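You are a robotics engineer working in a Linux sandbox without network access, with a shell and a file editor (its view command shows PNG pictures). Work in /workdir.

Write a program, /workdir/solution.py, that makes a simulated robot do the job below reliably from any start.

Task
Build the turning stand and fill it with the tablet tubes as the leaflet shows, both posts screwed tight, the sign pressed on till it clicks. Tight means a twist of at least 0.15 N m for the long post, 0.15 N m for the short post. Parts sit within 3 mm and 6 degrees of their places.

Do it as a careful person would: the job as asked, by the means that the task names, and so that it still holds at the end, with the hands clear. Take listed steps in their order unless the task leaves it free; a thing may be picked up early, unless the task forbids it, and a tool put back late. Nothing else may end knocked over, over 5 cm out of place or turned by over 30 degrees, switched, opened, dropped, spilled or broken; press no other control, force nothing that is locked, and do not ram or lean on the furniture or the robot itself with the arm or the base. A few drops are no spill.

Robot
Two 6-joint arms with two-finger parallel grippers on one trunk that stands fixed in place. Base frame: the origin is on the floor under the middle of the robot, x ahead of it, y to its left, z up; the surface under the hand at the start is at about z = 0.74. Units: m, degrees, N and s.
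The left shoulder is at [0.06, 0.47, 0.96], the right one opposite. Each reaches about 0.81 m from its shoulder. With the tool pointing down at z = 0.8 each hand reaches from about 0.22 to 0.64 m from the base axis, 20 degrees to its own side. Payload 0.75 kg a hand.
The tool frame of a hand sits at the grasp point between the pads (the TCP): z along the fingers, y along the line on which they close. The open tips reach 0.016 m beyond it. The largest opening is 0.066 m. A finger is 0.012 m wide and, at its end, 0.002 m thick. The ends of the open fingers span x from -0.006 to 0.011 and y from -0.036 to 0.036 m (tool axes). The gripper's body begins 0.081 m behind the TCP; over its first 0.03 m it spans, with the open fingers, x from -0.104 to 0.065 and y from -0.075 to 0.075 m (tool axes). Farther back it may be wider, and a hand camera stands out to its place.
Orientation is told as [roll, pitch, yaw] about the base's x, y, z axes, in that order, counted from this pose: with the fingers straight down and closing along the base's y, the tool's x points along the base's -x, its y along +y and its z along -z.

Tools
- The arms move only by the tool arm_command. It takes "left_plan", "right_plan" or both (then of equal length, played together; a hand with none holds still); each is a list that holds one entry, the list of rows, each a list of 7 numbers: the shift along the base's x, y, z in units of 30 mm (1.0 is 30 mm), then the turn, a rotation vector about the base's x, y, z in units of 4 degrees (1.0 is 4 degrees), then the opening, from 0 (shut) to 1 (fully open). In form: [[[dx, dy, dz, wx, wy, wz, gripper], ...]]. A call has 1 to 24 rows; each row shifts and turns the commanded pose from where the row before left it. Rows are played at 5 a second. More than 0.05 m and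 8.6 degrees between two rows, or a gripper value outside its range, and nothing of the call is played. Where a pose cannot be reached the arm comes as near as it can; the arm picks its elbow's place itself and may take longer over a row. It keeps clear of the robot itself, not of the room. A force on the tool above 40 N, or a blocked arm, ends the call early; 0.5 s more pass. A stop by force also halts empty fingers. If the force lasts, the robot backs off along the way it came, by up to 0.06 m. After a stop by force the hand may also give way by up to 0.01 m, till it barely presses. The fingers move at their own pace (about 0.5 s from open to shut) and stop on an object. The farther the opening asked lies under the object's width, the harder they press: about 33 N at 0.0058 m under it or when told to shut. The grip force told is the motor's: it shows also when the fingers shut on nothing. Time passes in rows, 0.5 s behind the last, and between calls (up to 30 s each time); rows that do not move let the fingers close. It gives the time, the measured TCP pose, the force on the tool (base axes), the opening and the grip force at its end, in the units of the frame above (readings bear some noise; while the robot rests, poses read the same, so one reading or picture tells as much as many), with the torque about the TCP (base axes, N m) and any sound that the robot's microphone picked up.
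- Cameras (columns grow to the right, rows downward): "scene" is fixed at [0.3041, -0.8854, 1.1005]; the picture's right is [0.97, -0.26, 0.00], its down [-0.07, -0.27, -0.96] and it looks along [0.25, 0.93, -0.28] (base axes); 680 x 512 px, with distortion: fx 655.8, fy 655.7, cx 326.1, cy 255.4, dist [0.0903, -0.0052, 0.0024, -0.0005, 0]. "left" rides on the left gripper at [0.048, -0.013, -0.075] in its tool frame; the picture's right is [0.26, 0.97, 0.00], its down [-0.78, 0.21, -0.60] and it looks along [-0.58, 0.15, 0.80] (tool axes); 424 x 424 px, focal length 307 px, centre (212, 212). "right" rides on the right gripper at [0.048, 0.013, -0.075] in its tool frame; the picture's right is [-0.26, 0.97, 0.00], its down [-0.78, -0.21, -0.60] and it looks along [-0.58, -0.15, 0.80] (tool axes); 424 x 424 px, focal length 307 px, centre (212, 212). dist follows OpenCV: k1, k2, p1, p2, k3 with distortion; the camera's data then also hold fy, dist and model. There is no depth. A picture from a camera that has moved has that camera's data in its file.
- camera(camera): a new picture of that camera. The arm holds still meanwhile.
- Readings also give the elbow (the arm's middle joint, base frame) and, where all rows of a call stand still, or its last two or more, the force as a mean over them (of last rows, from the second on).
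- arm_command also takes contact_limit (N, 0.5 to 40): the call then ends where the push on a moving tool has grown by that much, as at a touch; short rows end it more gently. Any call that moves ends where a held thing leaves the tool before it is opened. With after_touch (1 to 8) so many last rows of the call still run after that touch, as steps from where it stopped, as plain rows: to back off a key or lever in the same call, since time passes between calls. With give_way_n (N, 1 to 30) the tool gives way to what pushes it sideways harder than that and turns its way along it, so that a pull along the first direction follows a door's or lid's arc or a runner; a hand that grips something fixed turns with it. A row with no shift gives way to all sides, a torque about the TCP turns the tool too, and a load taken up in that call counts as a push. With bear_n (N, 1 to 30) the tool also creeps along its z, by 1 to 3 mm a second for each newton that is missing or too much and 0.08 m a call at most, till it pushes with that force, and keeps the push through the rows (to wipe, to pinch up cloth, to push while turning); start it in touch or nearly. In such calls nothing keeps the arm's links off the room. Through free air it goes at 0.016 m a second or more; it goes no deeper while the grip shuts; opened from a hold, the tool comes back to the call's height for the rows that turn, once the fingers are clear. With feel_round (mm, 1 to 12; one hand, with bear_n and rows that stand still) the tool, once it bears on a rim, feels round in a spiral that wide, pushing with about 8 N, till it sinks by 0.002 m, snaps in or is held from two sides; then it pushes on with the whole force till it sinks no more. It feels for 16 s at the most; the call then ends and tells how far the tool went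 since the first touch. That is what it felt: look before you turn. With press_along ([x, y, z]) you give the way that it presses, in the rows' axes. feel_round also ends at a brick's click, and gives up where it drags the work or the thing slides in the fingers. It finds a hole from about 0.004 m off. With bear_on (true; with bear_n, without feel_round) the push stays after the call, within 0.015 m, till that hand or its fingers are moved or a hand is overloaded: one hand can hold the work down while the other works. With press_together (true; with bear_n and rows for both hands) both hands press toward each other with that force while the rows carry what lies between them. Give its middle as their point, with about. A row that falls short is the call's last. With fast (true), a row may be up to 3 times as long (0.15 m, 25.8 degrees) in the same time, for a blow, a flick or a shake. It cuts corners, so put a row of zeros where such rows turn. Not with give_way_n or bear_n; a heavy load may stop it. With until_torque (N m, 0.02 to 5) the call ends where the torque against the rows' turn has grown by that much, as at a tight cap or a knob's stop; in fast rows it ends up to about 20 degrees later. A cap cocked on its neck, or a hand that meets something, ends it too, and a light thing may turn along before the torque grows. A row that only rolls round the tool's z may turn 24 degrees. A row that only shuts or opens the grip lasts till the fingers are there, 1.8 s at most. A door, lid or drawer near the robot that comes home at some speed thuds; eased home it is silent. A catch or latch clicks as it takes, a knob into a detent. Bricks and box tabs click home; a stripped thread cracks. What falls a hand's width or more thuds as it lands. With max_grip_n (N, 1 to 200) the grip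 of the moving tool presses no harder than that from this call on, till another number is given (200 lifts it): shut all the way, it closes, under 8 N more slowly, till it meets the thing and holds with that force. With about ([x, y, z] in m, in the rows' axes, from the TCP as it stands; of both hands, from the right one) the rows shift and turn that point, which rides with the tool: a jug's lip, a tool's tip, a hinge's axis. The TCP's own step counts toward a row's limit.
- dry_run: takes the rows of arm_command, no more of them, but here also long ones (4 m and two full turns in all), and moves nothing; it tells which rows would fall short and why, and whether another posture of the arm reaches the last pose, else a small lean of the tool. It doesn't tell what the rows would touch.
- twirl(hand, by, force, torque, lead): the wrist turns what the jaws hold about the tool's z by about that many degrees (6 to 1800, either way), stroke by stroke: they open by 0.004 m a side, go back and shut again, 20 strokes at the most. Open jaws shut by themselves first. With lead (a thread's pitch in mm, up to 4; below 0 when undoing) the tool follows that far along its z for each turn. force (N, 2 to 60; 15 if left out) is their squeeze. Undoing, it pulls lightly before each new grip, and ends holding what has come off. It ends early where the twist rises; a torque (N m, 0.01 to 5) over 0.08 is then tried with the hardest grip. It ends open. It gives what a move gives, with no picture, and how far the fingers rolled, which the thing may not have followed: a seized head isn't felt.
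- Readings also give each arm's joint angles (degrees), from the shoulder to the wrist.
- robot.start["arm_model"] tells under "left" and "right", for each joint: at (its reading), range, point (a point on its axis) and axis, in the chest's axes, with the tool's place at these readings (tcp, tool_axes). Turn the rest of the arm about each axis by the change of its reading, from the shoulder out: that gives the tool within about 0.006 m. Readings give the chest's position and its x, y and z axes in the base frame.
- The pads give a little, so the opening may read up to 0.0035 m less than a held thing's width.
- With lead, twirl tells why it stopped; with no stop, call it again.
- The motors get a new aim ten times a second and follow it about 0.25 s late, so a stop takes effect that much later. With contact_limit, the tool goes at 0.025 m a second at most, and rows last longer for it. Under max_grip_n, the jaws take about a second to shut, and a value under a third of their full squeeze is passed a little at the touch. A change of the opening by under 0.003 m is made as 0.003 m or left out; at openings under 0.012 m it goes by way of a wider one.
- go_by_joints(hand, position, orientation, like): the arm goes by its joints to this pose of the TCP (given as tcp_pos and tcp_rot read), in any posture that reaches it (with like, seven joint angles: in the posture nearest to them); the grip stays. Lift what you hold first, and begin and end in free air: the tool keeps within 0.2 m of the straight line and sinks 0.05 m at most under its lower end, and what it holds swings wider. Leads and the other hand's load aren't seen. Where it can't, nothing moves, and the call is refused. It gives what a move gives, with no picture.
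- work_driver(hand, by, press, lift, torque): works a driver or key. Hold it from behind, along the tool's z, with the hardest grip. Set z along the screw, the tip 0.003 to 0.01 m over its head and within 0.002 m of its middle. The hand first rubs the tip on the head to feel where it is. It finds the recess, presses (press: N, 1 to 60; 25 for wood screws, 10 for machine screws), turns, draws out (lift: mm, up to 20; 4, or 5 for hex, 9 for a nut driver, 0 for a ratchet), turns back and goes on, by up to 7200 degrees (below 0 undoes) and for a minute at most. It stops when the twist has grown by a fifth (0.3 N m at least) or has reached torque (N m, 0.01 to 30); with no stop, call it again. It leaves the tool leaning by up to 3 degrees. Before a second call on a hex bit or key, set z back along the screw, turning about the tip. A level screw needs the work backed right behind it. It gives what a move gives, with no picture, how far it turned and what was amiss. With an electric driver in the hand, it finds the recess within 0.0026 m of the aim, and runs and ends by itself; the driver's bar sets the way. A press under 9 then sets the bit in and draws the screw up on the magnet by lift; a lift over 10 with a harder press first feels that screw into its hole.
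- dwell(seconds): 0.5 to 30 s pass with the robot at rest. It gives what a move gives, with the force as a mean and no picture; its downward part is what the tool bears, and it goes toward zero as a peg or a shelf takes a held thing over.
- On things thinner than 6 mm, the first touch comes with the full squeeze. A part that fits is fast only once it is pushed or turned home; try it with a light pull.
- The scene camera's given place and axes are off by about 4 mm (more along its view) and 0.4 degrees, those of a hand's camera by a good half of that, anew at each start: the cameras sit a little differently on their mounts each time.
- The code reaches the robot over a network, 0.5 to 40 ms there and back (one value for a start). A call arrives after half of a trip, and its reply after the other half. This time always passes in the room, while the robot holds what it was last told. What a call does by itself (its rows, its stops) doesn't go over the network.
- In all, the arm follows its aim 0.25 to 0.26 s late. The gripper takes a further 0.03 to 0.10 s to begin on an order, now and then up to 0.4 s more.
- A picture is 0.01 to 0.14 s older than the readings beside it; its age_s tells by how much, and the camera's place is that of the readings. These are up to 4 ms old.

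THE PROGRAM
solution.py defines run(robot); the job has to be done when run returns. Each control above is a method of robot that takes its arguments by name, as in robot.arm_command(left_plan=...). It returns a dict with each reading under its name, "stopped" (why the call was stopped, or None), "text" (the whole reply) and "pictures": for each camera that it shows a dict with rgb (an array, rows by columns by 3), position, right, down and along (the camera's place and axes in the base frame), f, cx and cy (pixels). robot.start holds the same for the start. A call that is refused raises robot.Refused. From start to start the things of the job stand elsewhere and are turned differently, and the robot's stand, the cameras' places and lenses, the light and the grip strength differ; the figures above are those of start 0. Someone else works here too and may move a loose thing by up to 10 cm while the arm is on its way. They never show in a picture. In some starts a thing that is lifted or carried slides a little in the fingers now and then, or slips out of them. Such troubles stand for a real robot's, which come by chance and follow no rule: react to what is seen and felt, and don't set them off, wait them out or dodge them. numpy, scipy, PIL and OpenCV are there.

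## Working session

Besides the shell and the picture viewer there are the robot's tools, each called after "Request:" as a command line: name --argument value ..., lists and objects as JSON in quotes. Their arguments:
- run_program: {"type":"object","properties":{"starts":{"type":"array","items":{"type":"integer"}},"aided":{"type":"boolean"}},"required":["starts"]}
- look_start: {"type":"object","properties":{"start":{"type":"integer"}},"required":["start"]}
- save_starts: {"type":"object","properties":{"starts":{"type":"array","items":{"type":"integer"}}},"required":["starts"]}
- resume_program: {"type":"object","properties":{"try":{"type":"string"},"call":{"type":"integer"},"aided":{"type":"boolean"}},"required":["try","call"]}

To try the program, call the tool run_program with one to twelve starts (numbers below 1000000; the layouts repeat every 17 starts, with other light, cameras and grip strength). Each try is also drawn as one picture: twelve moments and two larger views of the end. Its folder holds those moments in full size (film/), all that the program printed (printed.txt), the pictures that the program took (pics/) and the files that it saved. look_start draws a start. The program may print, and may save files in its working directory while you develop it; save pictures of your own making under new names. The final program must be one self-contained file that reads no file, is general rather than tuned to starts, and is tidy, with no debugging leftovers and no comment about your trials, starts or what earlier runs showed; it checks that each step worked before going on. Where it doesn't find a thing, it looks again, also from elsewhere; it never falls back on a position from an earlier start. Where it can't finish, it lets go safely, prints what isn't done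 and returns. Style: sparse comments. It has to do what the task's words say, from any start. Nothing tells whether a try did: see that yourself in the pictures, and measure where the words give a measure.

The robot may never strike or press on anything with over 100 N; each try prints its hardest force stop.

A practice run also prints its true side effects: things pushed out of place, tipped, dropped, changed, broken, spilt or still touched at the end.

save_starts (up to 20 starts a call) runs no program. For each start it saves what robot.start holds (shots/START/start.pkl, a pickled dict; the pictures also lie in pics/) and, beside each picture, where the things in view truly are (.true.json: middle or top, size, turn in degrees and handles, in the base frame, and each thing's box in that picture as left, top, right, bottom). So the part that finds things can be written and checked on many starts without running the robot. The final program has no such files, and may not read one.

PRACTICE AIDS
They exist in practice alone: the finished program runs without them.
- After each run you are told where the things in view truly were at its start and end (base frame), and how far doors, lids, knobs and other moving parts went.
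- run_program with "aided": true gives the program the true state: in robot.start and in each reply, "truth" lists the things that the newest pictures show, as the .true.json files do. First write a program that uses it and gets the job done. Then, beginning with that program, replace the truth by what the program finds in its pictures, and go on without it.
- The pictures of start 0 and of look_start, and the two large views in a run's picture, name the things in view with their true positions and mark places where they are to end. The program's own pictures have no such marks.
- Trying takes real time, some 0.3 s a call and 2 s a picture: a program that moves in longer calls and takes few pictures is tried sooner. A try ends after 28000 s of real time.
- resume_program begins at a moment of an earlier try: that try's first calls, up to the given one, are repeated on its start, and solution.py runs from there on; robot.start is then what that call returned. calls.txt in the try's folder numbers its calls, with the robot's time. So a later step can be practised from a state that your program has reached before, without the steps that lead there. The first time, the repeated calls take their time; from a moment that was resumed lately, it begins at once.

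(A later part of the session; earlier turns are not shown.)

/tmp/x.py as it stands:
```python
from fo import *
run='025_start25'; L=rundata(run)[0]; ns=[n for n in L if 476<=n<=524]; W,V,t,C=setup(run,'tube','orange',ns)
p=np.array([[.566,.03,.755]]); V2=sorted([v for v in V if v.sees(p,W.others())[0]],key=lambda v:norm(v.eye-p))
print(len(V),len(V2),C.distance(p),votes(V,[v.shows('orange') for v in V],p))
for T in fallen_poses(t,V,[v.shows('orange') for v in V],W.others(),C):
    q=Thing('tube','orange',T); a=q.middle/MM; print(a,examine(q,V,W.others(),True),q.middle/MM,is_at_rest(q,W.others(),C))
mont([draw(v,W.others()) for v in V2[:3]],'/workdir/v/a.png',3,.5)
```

```bash
cd /workdir; ls; wc -l src/*.py; cat build.sh; grep -n "way_round" -r src; cat dev/x.py
```

```text
__pycache__
build.sh
dev
pics
runs
shots
solution.py
src
start0
tr.py
v
  182 src/a_geom.py
  150 src/b_arm.py
  303 src/c_view.py
  191 src/d_world.py
  165 src/e_find.py
  185 src/f_plan.py
  307 src/g_hands.py
  285 src/h_job.py
 1768 total
#!/bin/bash
# usage: build.sh file...   (concatenates into solution.py)
cd /workdir; cat "$@" > solution.py; python3 -m py_compile solution.py
src/e_find.py:73:def way_round(probe, views, others):
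src/e_find.py:129:    for match, probe in sorted(tried, key=lambda found: -found[0] - 0.025 * way_round(found[1], views, others)):
from fo import *
import off
for run,col,a,b in (('027_start35','orange',110,118),('027_start47','orange',128,134),('027_start41','blue',392,406),('027_start40','blue',472,478)):
    L=rundata(run)[0]; ns=[n for n in L if a<=n<=b]; W,V,t,C=setup(run,'turntable',col,ns); R=[]; ex=off.examine
    def e(p,*a): s=p.middle; m=ex(p,*a); R.append((m,p,s)); return m
    off.examine=e; find_fallen(W,V,C,t); off.examine=ex
    print(run,len(V),t.known and t.frame[:3,2])
    for m,p,s in sorted(R,key=lambda r:-r[0])[:5]: print('   %.2f'%m,np.rint(s/MM),np.rint(p.middle/MM),p.frame[:3,2],is_at_rest(p,W.others(),C))
```

```bash
cd /workdir; cat src/e_find.py
```

```text
# ---------------------------------------------------------------- finding parts

CELL, VOXEL = 3 * MM, 8 * MM
GRID = np.moveaxis(np.mgrid[0.2:0.85:CELL, -0.72:0.72:CELL, TABLE:1], 0, -1)[:, :, 0]
SPACE = np.moveaxis(np.mgrid[0.2:0.88:VOXEL, -0.76:0.76:VOXEL, TABLE + 0.012:TABLE + 0.28:VOXEL], 0, -1).astype(np.float32)


def votes(views, masks, P):
    """For each point, in how many pictures it falls on the mask, and how many show it at all."""
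    both = np.zeros(P.shape[:-1] + (2,), np.float32)
    for view, mask in zip(views, masks):
        layers = np.dstack([mask, view.open]).astype(np.float32)
        for part, total in zip(np.array_split(P, 12), np.array_split(both, 12)):
            total += sample(layers, view.project(part))
    return both[..., 0], both[..., 1]


def standing_poses(thing, views):
    """Poses on the table at which most pictures show the thing's colour on its top but not around it."""
    hits, seen = votes(views, [view.shows(thing.colour) for view in views], GRID + thing.length * UP)
    reach = int((thing.radius + 15 * MM) / CELL)
    outside = CELL * np.hypot(*np.mgrid[-reach:reach + 1, -reach:reach + 1]) - thing.radius
    top, around = outside < 0, (outside > CELL) & (outside < 15 * MM)
    score = cv2.filter2D(hits / (seen + 0.5), -1, top / top.sum() - 0.8 * around / around.sum())
    peaks = (score == ndimage.maximum_filter(score, reach)) & (score > 0.22)
    return [pose(at) for at in GRID[peaks][np.argsort(-score[peaks])[:8]]]


def silhouette_evidence(view, thing, centres, axes):
    """How well the picture's edges follow the thing's body, for many centres and directions of its axis."""
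    side = unit(np.cross(axes, centres - view.eye))
    back = np.cross(axes, side) * np.sign((axes * (centres - view.eye)).sum(1, keepdims=True))
    r, h = thing.radius, thing.length / 2
    half = [(t * h, r, 0, 1, 0, 0) for t in np.linspace(-0.85, 0.85, 1 + int(2 * h / r))]
    half += [(h, r * np.sin(a), r * np.cos(a), 0, np.cos(a), -np.sin(a)) for a in np.linspace(-1, 1, 4)]
    P, along = (part @ np.stack([axes, side, back], 1) for part in np.hsplit(np.vstack([half, np.negative(half)]), 2))
    uv = view.project(centres[:, None] + P)
    tangents = unit(view.project(centres[:, None] + P + 1e-4 * along) - uv)
    return -(sample(view.smeared(1.5) * view.open[..., None], uv) * doubled(tangents)).sum(2).mean(1)


def fallen_poses(thing, views, masks, others, clutter):
    """For each lump that is on the masks and that nothing else accounts for, the pose of the thing that suits it best."""
    hits, seen = votes(views, masks, SPACE)
    coloured = (hits > 1.5) & (hits > 0.6 * seen) & (SPACE[..., 0] > clutter.front - 0.04)
    P = SPACE[coloured]
    room = np.min([other.distance(P) - 8 * MM * (other.colour == thing.colour) for other in others], 0)
    coloured[coloured] = (room > 0) & (clutter.distance(P) > 8 * MM) & (np.minimum(room, P[:, 2] - TABLE) < 0.06)
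    lumps, count = ndimage.label(coloured)
    sizes = ndimage.sum(coloured, lumps, 1 + np.arange(count)) * VOXEL ** 3 / (np.pi * thing.radius ** 2 * thing.length)
    rng = np.random.default_rng(len(views))
    for lump in 1 + np.argsort(abs(np.log(sizes / 2)))[:5]:
        centres, axes = rng.choice(SPACE[lumps == lump], 3000), rng.normal(size=(3000, 3))
        near = sorted(views, key=lambda view: -view.sees(centres[:60], others).mean() / norm(view.eye - centres[0]))[:5]
        for scatter in (1, 1, 0.7, 0.5, 0.3, 0.2):
            centres = centres + scatter * 4 * MM * rng.normal(size=centres.shape)
            axes = unit(axes + scatter * 0.12 * rng.normal(size=axes.shape))
            core = centres[:, None] + axes[:, None] * thing.length * np.linspace(-0.4, 0.4, 4)[:, None]
            score = sum(silhouette_evidence(view, thing, centres, axes) for view in near)
            score += 0.5 * votes(near, [masks[views.index(view)] for view in near], core)[0].mean(1)
            best = np.argsort(-score)[:60].repeat(25)
            centres, axes = centres[best], axes[best]
        yield pose(centres[0], swing(UP, axes[0])) @ pose(-thing.length / 2 * UP)


def edge_evidence(probe, T, views):
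    outlines = [(view, *view.outline(probe, T)) for view in views]
    return sum((sample(view.smeared(3), uv) * doubled(n)).sum() for view, _, uv, n in outlines)


def way_round(probe, views, others):
    """From -1 to 1: whether the probe's pale end is where the pictures show it. A bearing's upper face is its top."""
    if probe.kind not in PALE:
        return (probe.kind == "bearing") * np.sign(probe.frame[2, 2] - 0.5 * probe.frame[0, 2])
    radius, height = PALE[probe.kind]
    evidence = 0
    for (T, sign), view in itertools.product(zip(probe.either_way(probe.frame), (1, -1)), views):
        P = apply(T, radius * circle(24) + height * UP)
        facing = (unit(P - probe.middle) * unit(view.eye - P)).sum(1)
        tint = abs(sample(view.chroma - view.arm.cast, view.project(P))[:, 0])
        evidence += sign * (view.sees(P, others) * np.maximum(facing - 0.15, 0)) @ (0.25 - np.minimum(tint, 0.5))
    return np.tanh(evidence)


def examine(probe, views, others, fallen=False):
    """Fits the probe to the pictures. Returns how well it matches."""
    top = probe.middle + 0.7 * probe.radius * circle(8) + (probe.radius if probe.lying else probe.length / 2) * UP
    views = sorted((v for v in views if v.sees(top, others).mean() > 0.6), key=lambda v: norm(v.eye - probe.at))[:5]
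    if probe.kind == "turntable":
        turns = [probe.frame @ pose(R=rz(a * DEG)) for a in range(0, 72, 8)]
        probe.offset = max(turns, key=lambda T: edge_evidence(probe, T, views))
    for scale in (1, 1, 0.4) if fallen else (1, 0.4):
        cov = probe.doubt(scale * spread(4, 4 * fallen, 6 * fallen, 6))
        fits = list(filter(None, (view.fit(probe, probe.frame, cov, others) for view in views)))
        if not fits:
            return 0
        info, pull = (sum(getattr(f, name) * f.match ** 2 for f in fits) for name in ("info", "pull"))
        probe.offset = probe.offset @ nudge(cov @ np.linalg.solve(np.eye(6) + info @ cov, pull))
    weights = np.minimum([f.count / 40 for f in fits], 1)
    return weights @ [f.match for f in fits] / (weights.sum() + 0.8 + 0.5 * fallen)


def find_standing(world, views):
    """Looks on the table for the missing things and enters those that it finds."""
    for kind, colour in dict.fromkeys((t.kind, t.colour) for t in world.missing()):
        alike = [t for t in world.missing() if (t.kind, t.colour) == (kind, colour)]
        probes = [Thing(kind, colour, T) for T in standing_poses(alike[0], views)]
        tried = [(examine(probe, views, world.others()), probe) for probe in probes if is_vacant(probe, world.others())]
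        for match, probe in sorted(tried, key=lambda found: -found[0]):
            if alike and match > 0.4 and is_vacant(probe, world.others()):
                world.put(alike.pop(), None, probe.frame, spread(3, 0, 0, 3))


def find_fallen(world, views, clutter, thing):
    """Looks for a thing that has dropped into its seat, or has come to rest in any other way."""
    others = world.others()
    for seat in (seat for seat in thing.seats if seat.parent.known):
        probe = Thing(thing.kind, thing.colour, seat.above(seat.proud))
        if is_vacant(probe, world.others(seat.parent)) and examine(probe, views, others) > 0.48:
            world.put(thing, seat.parent, seat.holding(probe), spread(0.8, 0.3, 0.8, 4))
            return
    coloured = [cv2.morphologyEx(view.shows(thing.colour), cv2.MORPH_CLOSE, np.ones((9, 9))) for view in views]
    foreign = [view.foreign(others) for view in views]
    guesses = [T for masks in (coloured, foreign) for T in fallen_poses(thing, views, masks, others, clutter)]
    probes = [Thing(thing.kind, thing.colour, T) for guess in guesses + standing_poses(thing, views)[:2] for T in thing.either_way(guess)]
    tried = [(examine(probe, views, others, True), probe) for probe in probes]
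    for match, probe in sorted(tried, key=lambda found: -found[0] - 0.025 * way_round(found[1], views, others)):
        if not thing.known and match > 0.39 and is_at_rest(probe, others, clutter):
            flat = probe.resting(probe.middle, probe.angle, probe.lying)
            if norm((flat - probe.frame)[:3, 2]) < 5 * DEG and norm(flat[:3, 3] - probe.at) < 5 * MM:
                world.put(thing, None, flat, spread(3, 0, 0, 3))
            else:
                world.put(thing, None, probe.frame, spread(3, 3, 4, 4))


def is_vacant(probe, others):
    core = apply(probe.frame, np.vstack([r * probe.radius * circle(8) + z * probe.length * UP
                                         for r in (0.55, 0.75) for z in np.linspace(0.1, 0.9, 9)]))
    return all((other.distance(core) < 0).mean() < 0.04 for other in others)


def is_at_rest(probe, others, clutter):
    P = np.vstack([apply(probe.frame, probe.skin), probe.middle])
    on_table = abs(P[:, 2].min() - TABLE) < 7 * MM and abs(wrap(np.arctan2(norm(probe.frame[:2, 2]), probe.frame[2, 2]), np.pi / 2)) < 12 * DEG
    return (on_table or any(other.distance(P).min() < 7 * MM for other in others)) and is_vacant(probe, [*others, clutter])


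class Clutter:
    """Whatever else stands on the table: the space through which no picture shows the table's wood."""

    def __init__(self, views, things):
        wood = votes(views, [view.table() for view in views], SPACE)[0]
        foreign = votes(views, [view.foreign(things) for view in views], SPACE)[0]
        self.front = min(thing.at[0] - thing.radius for thing in things)
        solid = (foreign > 1.5) & (wood < 0.25 * foreign) & (SPACE[..., 0] > self.front + 0.03)
        grounded = np.logical_and.accumulate(ndimage.maximum_filter1d(solid, 2, 2), 2)
        free = np.pad(~ndimage.binary_opening(grounded, np.ones((2, 2, 1))), ((0, 1), (0, 0), (0, 0)))
        self.gaps = VOXEL * (ndimage.distance_transform_edt(free) - 0.5)

    def distance(self, P):
        index = (P - SPACE[0, 0, 0]) / VOXEL
        inside = np.clip(index, 0, np.subtract(SPACE.shape[:3], 1))
        return ndimage.map_coordinates(self.gaps, inside.T, order=1) + VOXEL * norm(index - inside, axis=1)
```

```bash
cd /workdir; cat src/a_geom.py src/b_arm.py src/d_world.py
```

```text
"""Builds the turning stand for tablet tubes and fills it."""
import collections
import functools
import itertools

import cv2
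import numpy as np
from scipy import ndimage
from scipy.spatial.transform import Rotation

MM = 0.001
DEG = np.pi / 180
TABLE = 0.74
UP = np.array([0.0, 0.0, 1.0])
norm = np.linalg.norm
inv = np.linalg.inv


# ---------------------------------------------------------------- geometry

def pose(p=(0, 0, 0), R=np.eye(3)):
    T = np.eye(4)
    T[:3, :3], T[:3, 3] = R, p
    return T


def turn(v):
    return cv2.Rodrigues(np.array(v, float))[0]


def turn_of(R):
    return Rotation.from_matrix(R[:3, :3]).as_rotvec()


def ry(a):
    c, s = np.cos(a), np.sin(a)
    return np.array([[c, 0, s], [0, 1, 0], [-s, 0, c]])


def rz(a):
    c, s = np.cos(a), np.sin(a)
    return np.array([[c, -s, 0], [s, c, 0], [0, 0, 1]])


def shifted(T, d):
    return pose(T[:3, 3] + d, T[:3, :3])


def apply(T, P):
    return P @ T[:3, :3].T + T[:3, 3]


def local(T, P):
    return (P - T[:3, 3]) @ T[:3, :3]


def unit(v):
    return v / (norm(v, axis=-1, keepdims=True) + 1e-12)


def heading(v):
    return np.arctan2(v[1], v[0])


def toward(a):
    return np.array([np.cos(a), np.sin(a), 0.0])


def wrap(a, period=2 * np.pi):
    return (a + period / 2) % period - period / 2


def swing(a, b):
    """The smallest rotation that takes the direction a to b."""
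    axis = np.cross(a, b)
    return turn(unit(axis) * np.arctan2(norm(axis), a @ b))


def nudge(twist):
    return pose(twist[:3], turn(twist[3:]))


def carry_twist(T):
    R = T[:3, :3]
    return np.block([[R, np.cross(T[:3, 3], R.T).T], [0 * R, R]])


def past_edge(a, b):
    """Signed distance to a body, from the distances to two of its faces that meet at a right angle."""
    return np.hypot(np.maximum(a, 0), np.maximum(b, 0)) + np.minimum(np.maximum(a, b), 0)


def between(A, B, s):
    return pose(A[:3, 3] + s * (B[:3, 3] - A[:3, 3]), turn(s * turn_of(B @ inv(A))) @ A[:3, :3])


# ---------------------------------------------------------------- kinematics

UPPER_ARM = np.array([0.05955, 0.0, 0.3])
FOREARM = 0.3
HAND = 0.1998
# Plans keep within these limits; corrections may use the reserve beyond them.
JOINT_LOW = np.array([-170, -98, 19, -165, 8, -168]) * DEG
JOINT_HIGH = np.array([170, 68, 168, 165, 121, 168]) * DEG
RESERVE = np.array([3, 1.5, 6, 5, 3, 4]) * DEG
# Unknowns of an arm: base, joint offsets, bending under its weight, camera mount, and play that changes as it moves.
ARM_SPREAD = np.r_[np.array([5, 4, 2.5]) * MM, [0.4 * DEG] * 3, np.array([0.5, 0.5, 0.5, 3, 3, 3]) * DEG,
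                   np.array([0.02, 0.02, 0.15, 0.15]) * DEG, [2.5 * MM] * 3, [0.25 * DEG] * 3, [0.12 * DEG] * 6]
PLAY = np.arange(22, 28)


class Chain:
    """One arm's geometry: as its motors tell it, and as it truly stands."""

    def __init__(self, side):
        self.side = side
        self.sign = 1 if side == "left" else -1
        self.shoulder = np.array([0.06, 0.47 * self.sign, 0.96])
        axes = [[0.2568 * self.sign, 0.9665, 0], [-0.775, 0.206 * self.sign, -0.5974],
                [-0.5773, 0.1534 * self.sign, 0.802]]
        self.mount = pose([0.0476, -0.0126 * self.sign, -0.0745], Rotation.from_matrix(np.transpose(axes)).as_matrix())
        self.errors = np.r_[np.zeros(12), np.array([0.01, 0.02, 0.23, 0.23]) * DEG, np.zeros(12)]

    def links(self, q):
        """The tool's pose, a point on each joint's axis, and the axes."""
        waist = rz(q[0])
        fore = waist @ ry(q[1] + q[2])
        rolled = fore @ rz(q[3])
        R = rolled @ ry(q[4]) @ rz(q[5])
        elbow = self.shoulder + waist @ ry(q[1]) @ UPPER_ARM
        wrist = elbow + FOREARM * fore[:, 2]
        return (pose(wrist + HAND * R[:, 2], R), np.array([self.shoulder, self.shoulder, elbow, wrist, wrist, wrist]),
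                np.array([UP, waist[:, 1], waist[:, 1], fore[:, 2], rolled[:, 1], R[:, 2]]))

    def told(self, q):
        return self.links(q)[0]

    def joints(self, T):
        w = T[:3, 3] - HAND * T[:3, 2] - self.shoulder
        upper, crook = norm(UPPER_ARM), np.arctan2(UPPER_ARM[0], UPPER_ARM[2])
        c = np.clip((w @ w - upper ** 2 - FOREARM ** 2) / (2 * upper * FOREARM), -1, 1)
        bend = np.arccos(c)
        lift = np.arctan2(norm(w[:2]), w[2]) - np.arctan2(FOREARM * np.sin(bend), upper + FOREARM * c)
        M = (rz(heading(w)) @ ry(lift + bend)).T @ T[:3, :3]
        return np.array([heading(w), lift - crook, bend + crook, np.arctan2(M[1, 2], M[0, 2]),
                         np.arccos(np.clip(M[2, 2], -1, 1)), np.arctan2(M[2, 1], -M[2, 0])])

    def weight(self, q):
        """The torque of the arm's weight on each joint."""
        T, P, A = self.links(q)
        centres = np.array([(P[1] + 2 * P[2]) / 3, 0.65 * P[2] + 0.35 * P[3], 0.16 * P[2] + 0.84 * P[3],
                            P[3] + T[:3, :3] @ [-0.012, 0, 0.085]])
        borne = np.array([0.8, 0.8, 0.32, 0.9]) * (np.array([1, 2, 3, 5]) >= np.arange(6)[:, None])
        lever = borne @ centres - borne.sum(1)[:, None] * P
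        return 9.81 * (A[:, 1] * lever[:, 0] - A[:, 0] * lever[:, 1])

    def bent(self, q):
        return self.errors[6:12] + np.r_[0, self.errors[12:16], 0] * self.weight(q) + self.errors[PLAY]

    def base(self):
        return pose(self.shoulder + self.errors[:3], turn(self.errors[3:6])) @ pose(-self.shoulder)

    def true(self, q):
        return self.base() @ self.told(q + self.bent(q))

    def lens(self):
        return pose(self.mount[:3, 3] + self.errors[16:19], turn(self.errors[19:22]) @ self.mount[:3, :3])

    def twists(self, q, camera=False):
        """How the tool or its camera moves with each unknown: velocity at the origin and rotation."""
        T, P, A = self.links(q + self.bent(q))
        eye, R = np.eye(3), T[:3, :3].T * camera
        joint = np.c_[np.cross(P, A), A]
        return np.vstack([np.c_[eye, 0 * eye], np.c_[np.cross(self.shoulder, eye), eye], joint,
                          (joint * self.weight(q)[:, None])[1:5], np.c_[R, 0 * R],
                          np.c_[np.cross((T @ self.mount)[:3, 3], R), R], joint]).T

    def solve(self, T, reserve=0):
        """The joint readings at which the tool truly is at T, or None."""
        straight = self.joints(inv(self.base()) @ T)
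        q = straight - self.bent(straight - self.errors[6:12])
        return q if np.all((q > JOINT_LOW - reserve) & (q < JOINT_HIGH + reserve)) else None


# ---------------------------------------------------------------- moving an arm

SAG = np.array([0, -0.14, -0.125, -0.6, -0.4, -3.0]) * DEG
STICTION = np.array([0.22, 0.68, 0.48, 0.16, 0.15, 0.28]) * DEG
LEAST_MOVE = np.array([0.07, 0.07, 0.08, 0.1, 0.1, 0.6]) * DEG
FULL_OPENING = 0.066
STROKE = 158 * DEG
TIGHT, FIRM = 0.19, 0.27
# Sections of a finger along the tool: z, x from, x to, thickness.
FINGER = [(0.017, -0.003, 0.009, 0.002), (-0.05, -0.028, 0.031, 0.024), (-0.062, -0.028, 0.031, 0.026)]


class Arm(Chain):
    """Plays joint paths, leading each soft joint by its sag and its friction."""

    def __init__(self, robot, side):
        super().__init__(side)
        self.robot = robot
        self.opening = FULL_OPENING
        self.lead = np.c_[np.zeros(6), STICTION]
        self.lead_cov = np.array([np.diag([0.2 * DEG, 0.2 * s]) ** 2 for s in STICTION])
        self.way = np.zeros(6)
        self.heard = ""
        self.cast = np.zeros(2, np.float32)
        self.note(robot.start)
        self.lose_aim()

    def note(self, reply):
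        R = Rotation.from_euler("xyz", reply[self.side + "_tcp_rot"], degrees=True).as_matrix()
        self.q = self.joints(pose(reply[self.side + "_tcp_pos"], R @ np.diag([-1, 1, -1])))
        self.width = reply[self.side + "_width"]
        self.force = np.array(reply[self.side + "_contact_force"])
        self.twist = reply[self.side + "_torque"][2]
        self.heard += str(reply.get("heard") or "")
        self.stopped = reply["stopped"] or next((key for key in reply if "out of reach" in key), None)
        self.readings = reply[self.side + "_joint angles"]

    @property
    def frame(self):
        return self.true(self.q)

    def lose_aim(self):
        self.aim, self.aim_known = self.aim_for(self.q), False
        self.lead_cov[:, 0, 0] += (0.3 * DEG) ** 2

    def aim_for(self, q):
        return q + SAG * self.weight(q) + self.lead[:, 0] + self.way * self.lead[:, 1]

    def renew_aim(self):
        """Rows are relative, so after a stop only an absolute move tells where the command lies."""
        self.lead[:, 0], self.way = 0, np.zeros(6)
        aim = self.aim_for(self.q)
        T = self.told(aim)
        angles = Rotation.from_matrix(T[:3, :3] @ np.diag([-1, 1, -1])).as_euler("xyz", degrees=True)
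        self.note(self.robot.go_by_joints(hand=self.side, position=T[:3, 3].tolist(), orientation=angles.tolist(), like=self.readings))
        self.aim, self.aim_known = aim, not self.stopped

    def play(self, aims, **options):
        run_up = np.linspace(self.aim, aims[0], 2 + int(abs(aims[0] - self.aim) @ [1, 1, 1, 0.5, 0.5, 0.5] / (3.3 * DEG)))
        poses = [self.told(q) for q in [*run_up, *aims[1:]]]
        rows = [[*((B - A)[:3, 3] / 0.03).tolist(), *(turn_of(B @ inv(A)) / (4 * DEG)).tolist(), self.opening / FULL_OPENING]
                for A, B in zip(poses, poses[1:])]
        for i in range(0, len(rows), 24):
            self.note(self.robot.arm_command(**{self.side + "_plan": [rows[i:i + 24]]}, **options))
            if self.stopped:
                self.lose_aim()
                return False
        self.aim = aims[-1]
        return True

    def follow(self, path, learn=True, **options):
        aims, start, at, self.way = [], self.q, self.q, np.zeros(6)
        for q in path:
            moves = (abs(q - at) > LEAST_MOVE) | (self.way * (q - at) > 0)
            at, self.way = np.where(moves, q, at), np.where(moves, np.sign(q - at), self.way)
            aims.append(self.aim_for(at))
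        done = self.play(aims + aims[-1:], **options)
        self.lead_cov[:, 0, 0] += (0.03 * DEG + min(0.003 * norm(self.q - start), 0.1 * DEG)) ** 2
        if done and learn:
            for j in np.flatnonzero(self.way):
                h = np.array([1, self.way[j]])
                gain = self.lead_cov[j] @ h / (h @ self.lead_cov[j] @ h + (0.16 * DEG) ** 2)
                self.lead[j] += gain * (at[j] - self.q[j])
                self.lead_cov[j] -= np.outer(gain, h @ self.lead_cov[j])
        return done

    def travel(self, q, pace=1.0):
        """Goes straight in joint space, easing in and out."""
        samples = [self.told(a) for a in np.linspace(self.q, q, 9)]
        rows = 8 * max(max(norm((B - A)[:3, 3]) / 0.036, norm(turn_of(B @ inv(A))) / (7 * DEG))
                       for A, B in zip(samples, samples[1:])) / pace
        speed = np.r_[0.25, 0.6, np.ones(int(max(rows - 1, 0))), 0.65, 0.35, 0.12, 0.03]
        return self.follow([self.q + s * (q - self.q) for s in np.cumsum(speed) / speed.sum()])

    def line(self, T, step=6 * MM, **options):
        start = self.frame
        rows = max(norm((T - start)[:3, 3]) / step, norm(turn_of(T @ inv(start))) / (4 * DEG))
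        speed = np.r_[0.1, 0.5, np.ones(int(rows)), 0.4, 0.1]
        return self.through([between(start, T, s) for s in np.cumsum(speed) / speed.sum()], **options)

    def through(self, poses, **options):
        path = [self.solve(T, RESERVE) for T in poses]
        return path[-1] is not None and self.follow([q for q in path if q is not None], **options)

    def relax(self):
        self.follow([self.q], learn=False)

    def grip(self, opening, **options):
        self.opening = float(np.clip(opening, 0, FULL_OPENING))
        return self.play([self.aim] * 2, **options)

    def drag(self, way):
        """Slides something heavy along the table, leading by as much as the hand trails."""
        start, commanded = self.frame, np.zeros(3)
        for _ in range(4):
            rest = way - (self.frame - start)[:3, 3]
            if norm(rest) < 5 * MM or norm(commanded + rest - way) > 0.1:
                break
            shares = np.linspace(0, 1, 3 + int(norm(rest) / (7 * MM)))
            if not self.through([shifted(start, commanded + s * rest) for s in shares], learn=False):
                break
            commanded += rest

    def feel_in(self):
        """Bears down lightly and feels round until what is held sinks in."""
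        self.play([self.aim] * 3, bear_n=6, feel_round=3, press_along=[0, 0, -1])
        self.lose_aim()

    def press_down(self, done):
        """Pushes harder and harder until done, then eases off."""
        for _ in range(16):
            if done() or self.force[2] > 35 or not self.play([self.joints(shifted(self.told(self.aim), -3.5 * MM * UP))]):
                break
        self.relax()

    def roll(self, to, step, **options):
        """Turns only the last joint."""
        change = (to - self.aim[5]) * np.eye(6)[5]
        return self.play([self.aim + s * change for s in np.linspace(0, 1, 2 + int(norm(change) / step))[1:]], **options)

    def tighten(self, friction):
        """Turns on in short steps, since a seated post rolls out of the fingers. Returns whether it has come tight."""
        twists = [0, 0, 0]
        while np.mean(twists[-3:]) < FIRM and np.greater(twists, 0.15).sum() < 12:
            if self.aim[5] > STROKE or not self.roll(self.aim[5] + (2 if twists[-1] > 0.12 else 6) * DEG, 7 * DEG):
                return False
            twists.append(self.twist - friction)
        return np.convolve(twists, np.ones(3) / 3).max() > TIGHT


# ---------------------------------------------------------------- what is known of arms and parts

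def spread(flat, up=0.0, tilt=0.0, spin=0.0):
    return np.array([flat * MM, flat * MM, up * MM, tilt * DEG, tilt * DEG, spin * DEG])


def surprise(fit, expected):
    return fit.pull @ np.linalg.solve(fit.info + fit.info @ expected @ fit.info + np.eye(6), fit.pull)


def is_good(fit):
    return fit.match > 0.27 + 1.3 / np.sqrt(fit.count)


# How a thing may shift and turn between the pads, along the tool's axes: as they shut, on the way, as it slides.
PINCH = np.array([0.5 * MM, 0.35 * MM, 0.7 * MM, 0.4 * DEG, 0.6 * DEG, 0.4 * DEG])
SHAKE = np.array([0.5 * MM, 0.1 * MM, 1.0 * MM, 0.2 * DEG, 1.2 * DEG, 0.2 * DEG])
SLIDE = np.array([1.5 * MM, 0.2 * MM, 1.5 * MM, 0.4 * DEG, 3 * DEG, 0.8 * DEG])


class Tracker:
    """One Kalman filter over the errors of both arms and the poses of all parts."""

    def __init__(self, arms, things):
        self.arms, self.things = arms, things
        size = 0
        for node in arms + things:
            node.slots = size + np.arange(len(ARM_SPREAD) if node in arms else 6)
            size += len(node.slots)
        self.cov = np.diag(np.r_[ARM_SPREAD, ARM_SPREAD, np.zeros(6 * len(things))] ** 2)
        self.last_q = {arm: arm.q for arm in arms}

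    def others(self, *but):
        return [t for t in self.things if t.known and t not in but]

    def missing(self):
        return [t for t in self.things if not t.known]

    def put(self, thing, parent, offset, unsure):
        thing.parent, thing.offset, thing.missed, thing.confirmed = parent, offset, 0, False
        self.cov[thing.slots], self.cov[:, thing.slots] = 0, 0
        self.loosen(thing, unsure)

    def loosen(self, thing, unsure):
        self.cov[np.ix_(thing.slots, thing.slots)] += thing.doubt(unsure)

    def lose(self, thing):
        thing.last_seen, thing.parent, thing.offset = thing.middle, None, None

    def lose_the_missed(self):
        for thing in self.others():
            if thing.missed >= 2 and thing.parent is None and not any(t.parent is thing for t in self.things):
                self.lose(thing)
        return self.missing()

    def jolt(self, thing):
        """Allows for what a touch may have done to a part of the stand and to those under it."""
        self.loosen(thing, spread(1.5) if thing.parent is None else spread(0.6 if thing.kind == "tube" else 0.1, 0, 0.1, 4))
        if thing.parent:
            self.jolt(thing.parent)

    def drift(self, arm, q):
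        moved, self.last_q[arm] = abs(q - self.last_q[arm]), q
        kept = 0.97 * np.exp(-moved / 0.8 - norm(moved[:5]) / 0.8)
        slots = arm.slots[PLAY]
        arm.errors[PLAY] *= kept
        self.cov[slots] *= kept[:, None]
        self.cov[:, slots] *= kept
        self.cov[slots, slots] += (1 - kept ** 2) * ARM_SPREAD[PLAY] ** 2

    def twists(self, node):
        J = np.zeros((6, len(self.cov)))
        if isinstance(node, View):
            J[:, node.arm.slots] = node.arm.twists(node.q, camera=True)
        elif isinstance(node, Thing):
            J += self.twists(node.parent)
            J[:, node.slots] = carry_twist(node.frame)
        elif node is not None:
            J[:, node.slots] = node.twists(node.q)
        return J

    def correct(self, change):
        for arm in self.arms:
            arm.errors += change[arm.slots]
        for thing in self.others():
            thing.offset = thing.offset @ nudge(change[thing.slots])

    def observe(self, view):
        """Corrects everything by where the things show in the picture. Returns those that should show but do not."""
        self.drift(view.arm, view.q)
        absent = []
        for thing in sorted(self.others(), key=lambda t: (t.held, -t.radius)):
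            view.place()
            if thing.held:
                self.notice_slide(view, thing)
            fit = self.update(view, thing)
            if fit and fit.count >= 35 and fit.match < 0.33:
                thing.missed += 1
                absent.append(thing)
        view.place()
        return absent

    def relation(self, view, thing):
        """How the thing's pose before the camera depends on the unknowns, and its covariance."""
        H = carry_twist(inv(thing.frame)) @ (self.twists(thing) - self.twists(view))
        return H, H @ self.cov @ H.T

    def update(self, view, thing):
        H, expected = self.relation(view, thing)
        slack = spread(0) if thing.held else spread(1.5, 0, 0, 2) if thing.parent is None else spread(0.7, 0.5, 1, 8)
        for stretch in (1, 3):
            fit = view.fit(thing, thing.frame, expected + thing.doubt(stretch * slack), self.others(thing))
            if not fit or is_good(fit) or fit.count < 30:
                break
        if not fit or not is_good(fit):
            return fit
        if surprise(fit, expected) > 25:
            expected = expected + thing.doubt(stretch * slack)
            if surprise(fit, expected) > 40 or fit.count < 30:
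                return fit
            self.loosen(thing, stretch * slack)
        gain = self.cov @ H.T @ inv(np.eye(6) + fit.info @ expected)
        self.correct(gain @ fit.pull)
        self.cov -= gain @ fit.info @ H @ self.cov
        self.cov = (self.cov + self.cov.T) / 2
        thing.missed = 0
        thing.confirmed |= fit.count >= 30 and fit.match > 0.5
        return fit

    def notice_slide(self, view, thing):
        """Moves a held thing only where it matches much better, since edges behind it can mimic its own."""
        expected, others = self.relation(view, thing)[1], self.others(thing)
        still = view.fit(thing, thing.frame, expected, others)
        if still and still.match < 0.7:
            pinch = view.tool @ pose(thing.pad * UP)
            guesses = [shifted(thing.frame, -d * MM * UP) for d in range(-3, 22, 3)]
            swings = np.arange(6, 21 if still.match > 0.45 else 170, 7) * DEG
            guesses += [pinch @ pose(R=ry(a)) @ inv(pinch) @ thing.frame for a in (*swings, *-swings)]
            guesses += [thing.frame @ pose(R=rz(a * DEG)) for a in range(-15, 16, 3) if thing.kind == "turntable"]
            fits = filter(None, (view.fit(thing, T, expected + thing.doubt(SLIDE), others) for T in guesses))

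            def merit(fit):
                return fit.match * (fit.count > 60) - min(0.5 * norm(turn_of(fit.frame @ inv(thing.frame))), 0.18)

            best = max(fits, key=merit, default=still)
            if merit(best) > still.match + 0.07:
                thing.offset = inv(view.tool) @ best.frame
                self.loosen(thing, SLIDE)

    def calibrate(self, views):
        """Finds the arms' errors from features seen in two pictures."""
        sift, matcher = cv2.SIFT_create(600, contrastThreshold=0.012), cv2.BFMatcher()
        found = []
        for view in views:
            grey = view.rgb.astype(np.float32) @ np.float32([0.2, 0.4, 0.4])
            grey = np.clip(110 * grey / (blur(grey, 25) + 8), 0, 255).astype(np.uint8)
            keys, marks = sift.detectAndCompute(grey, cv2.erode(view.open, np.ones((15, 15))))
            if len(keys) > 10:
                found.append((view, np.array([k.pt for k in keys]) - 0.25, marks))
        pairs = []
        for (a, uv_a, marks_a), (b, uv_b, marks_b) in itertools.combinations(found, 2):
            good = [(m.queryIdx, m.trainIdx) for m, n in matcher.knnMatch(marks_a, marks_b, k=2) if m.distance < 0.72 * n.distance]
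            if len(good) > 3 and norm(a.eye - b.eye) > 0.05:
                i, j = np.transpose(good)
                pairs.append((a, b, uv_a[i], uv_b[j]))
        slots = np.concatenate([arm.slots for arm in self.arms])
        prior, total = inv(self.cov[np.ix_(slots, slots)]), np.zeros(len(slots))
        for scale in (30, 20, 14, 10, 7, 5, 3, 2, 1.5, 1.5, 1.5):
            info, pull = prior.copy(), -prior @ total
            twists = {view: self.twists(view)[:, slots] for view in views}
            for a, b, uv_a, uv_b in pairs:
                ray_a, ray_b, across = a.rays(uv_a), b.rays(uv_b), b.eye - a.eye
                n = np.cross(ray_a, ray_b)
                sine = norm(n, axis=1) + 1e-9
                n /= sine[:, None]
                P = a.eye + ray_a * ((np.cross(across, ray_b) * n).sum(1) / sine)[:, None]
                gap = n @ across
                plausible = (sine > 0.1) & (P[:, 2] > TABLE - 0.02 - 6 * MM * scale) & (P[:, 2] < TABLE + 0.28)
                weight = plausible / (1 + (gap / (scale * MM)) ** 2) ** 2
                weight /= (max(scale / 3, 1.5) * MM) ** 2 * (1 + weight.sum() / 15)
                J = np.c_[n, np.cross(P, n)] @ (twists[b] - twists[a])
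                info += J.T @ (J * weight[:, None])
                pull -= J.T @ (weight * gap)
            step = np.linalg.solve(info, pull)
            total += step
            self.correct(np.r_[step, np.zeros(len(self.cov) - len(step))])
            for view in views:
                view.place()
        self.cov[np.ix_(slots, slots)] = inv(prior + (info - prior) / 10)
```

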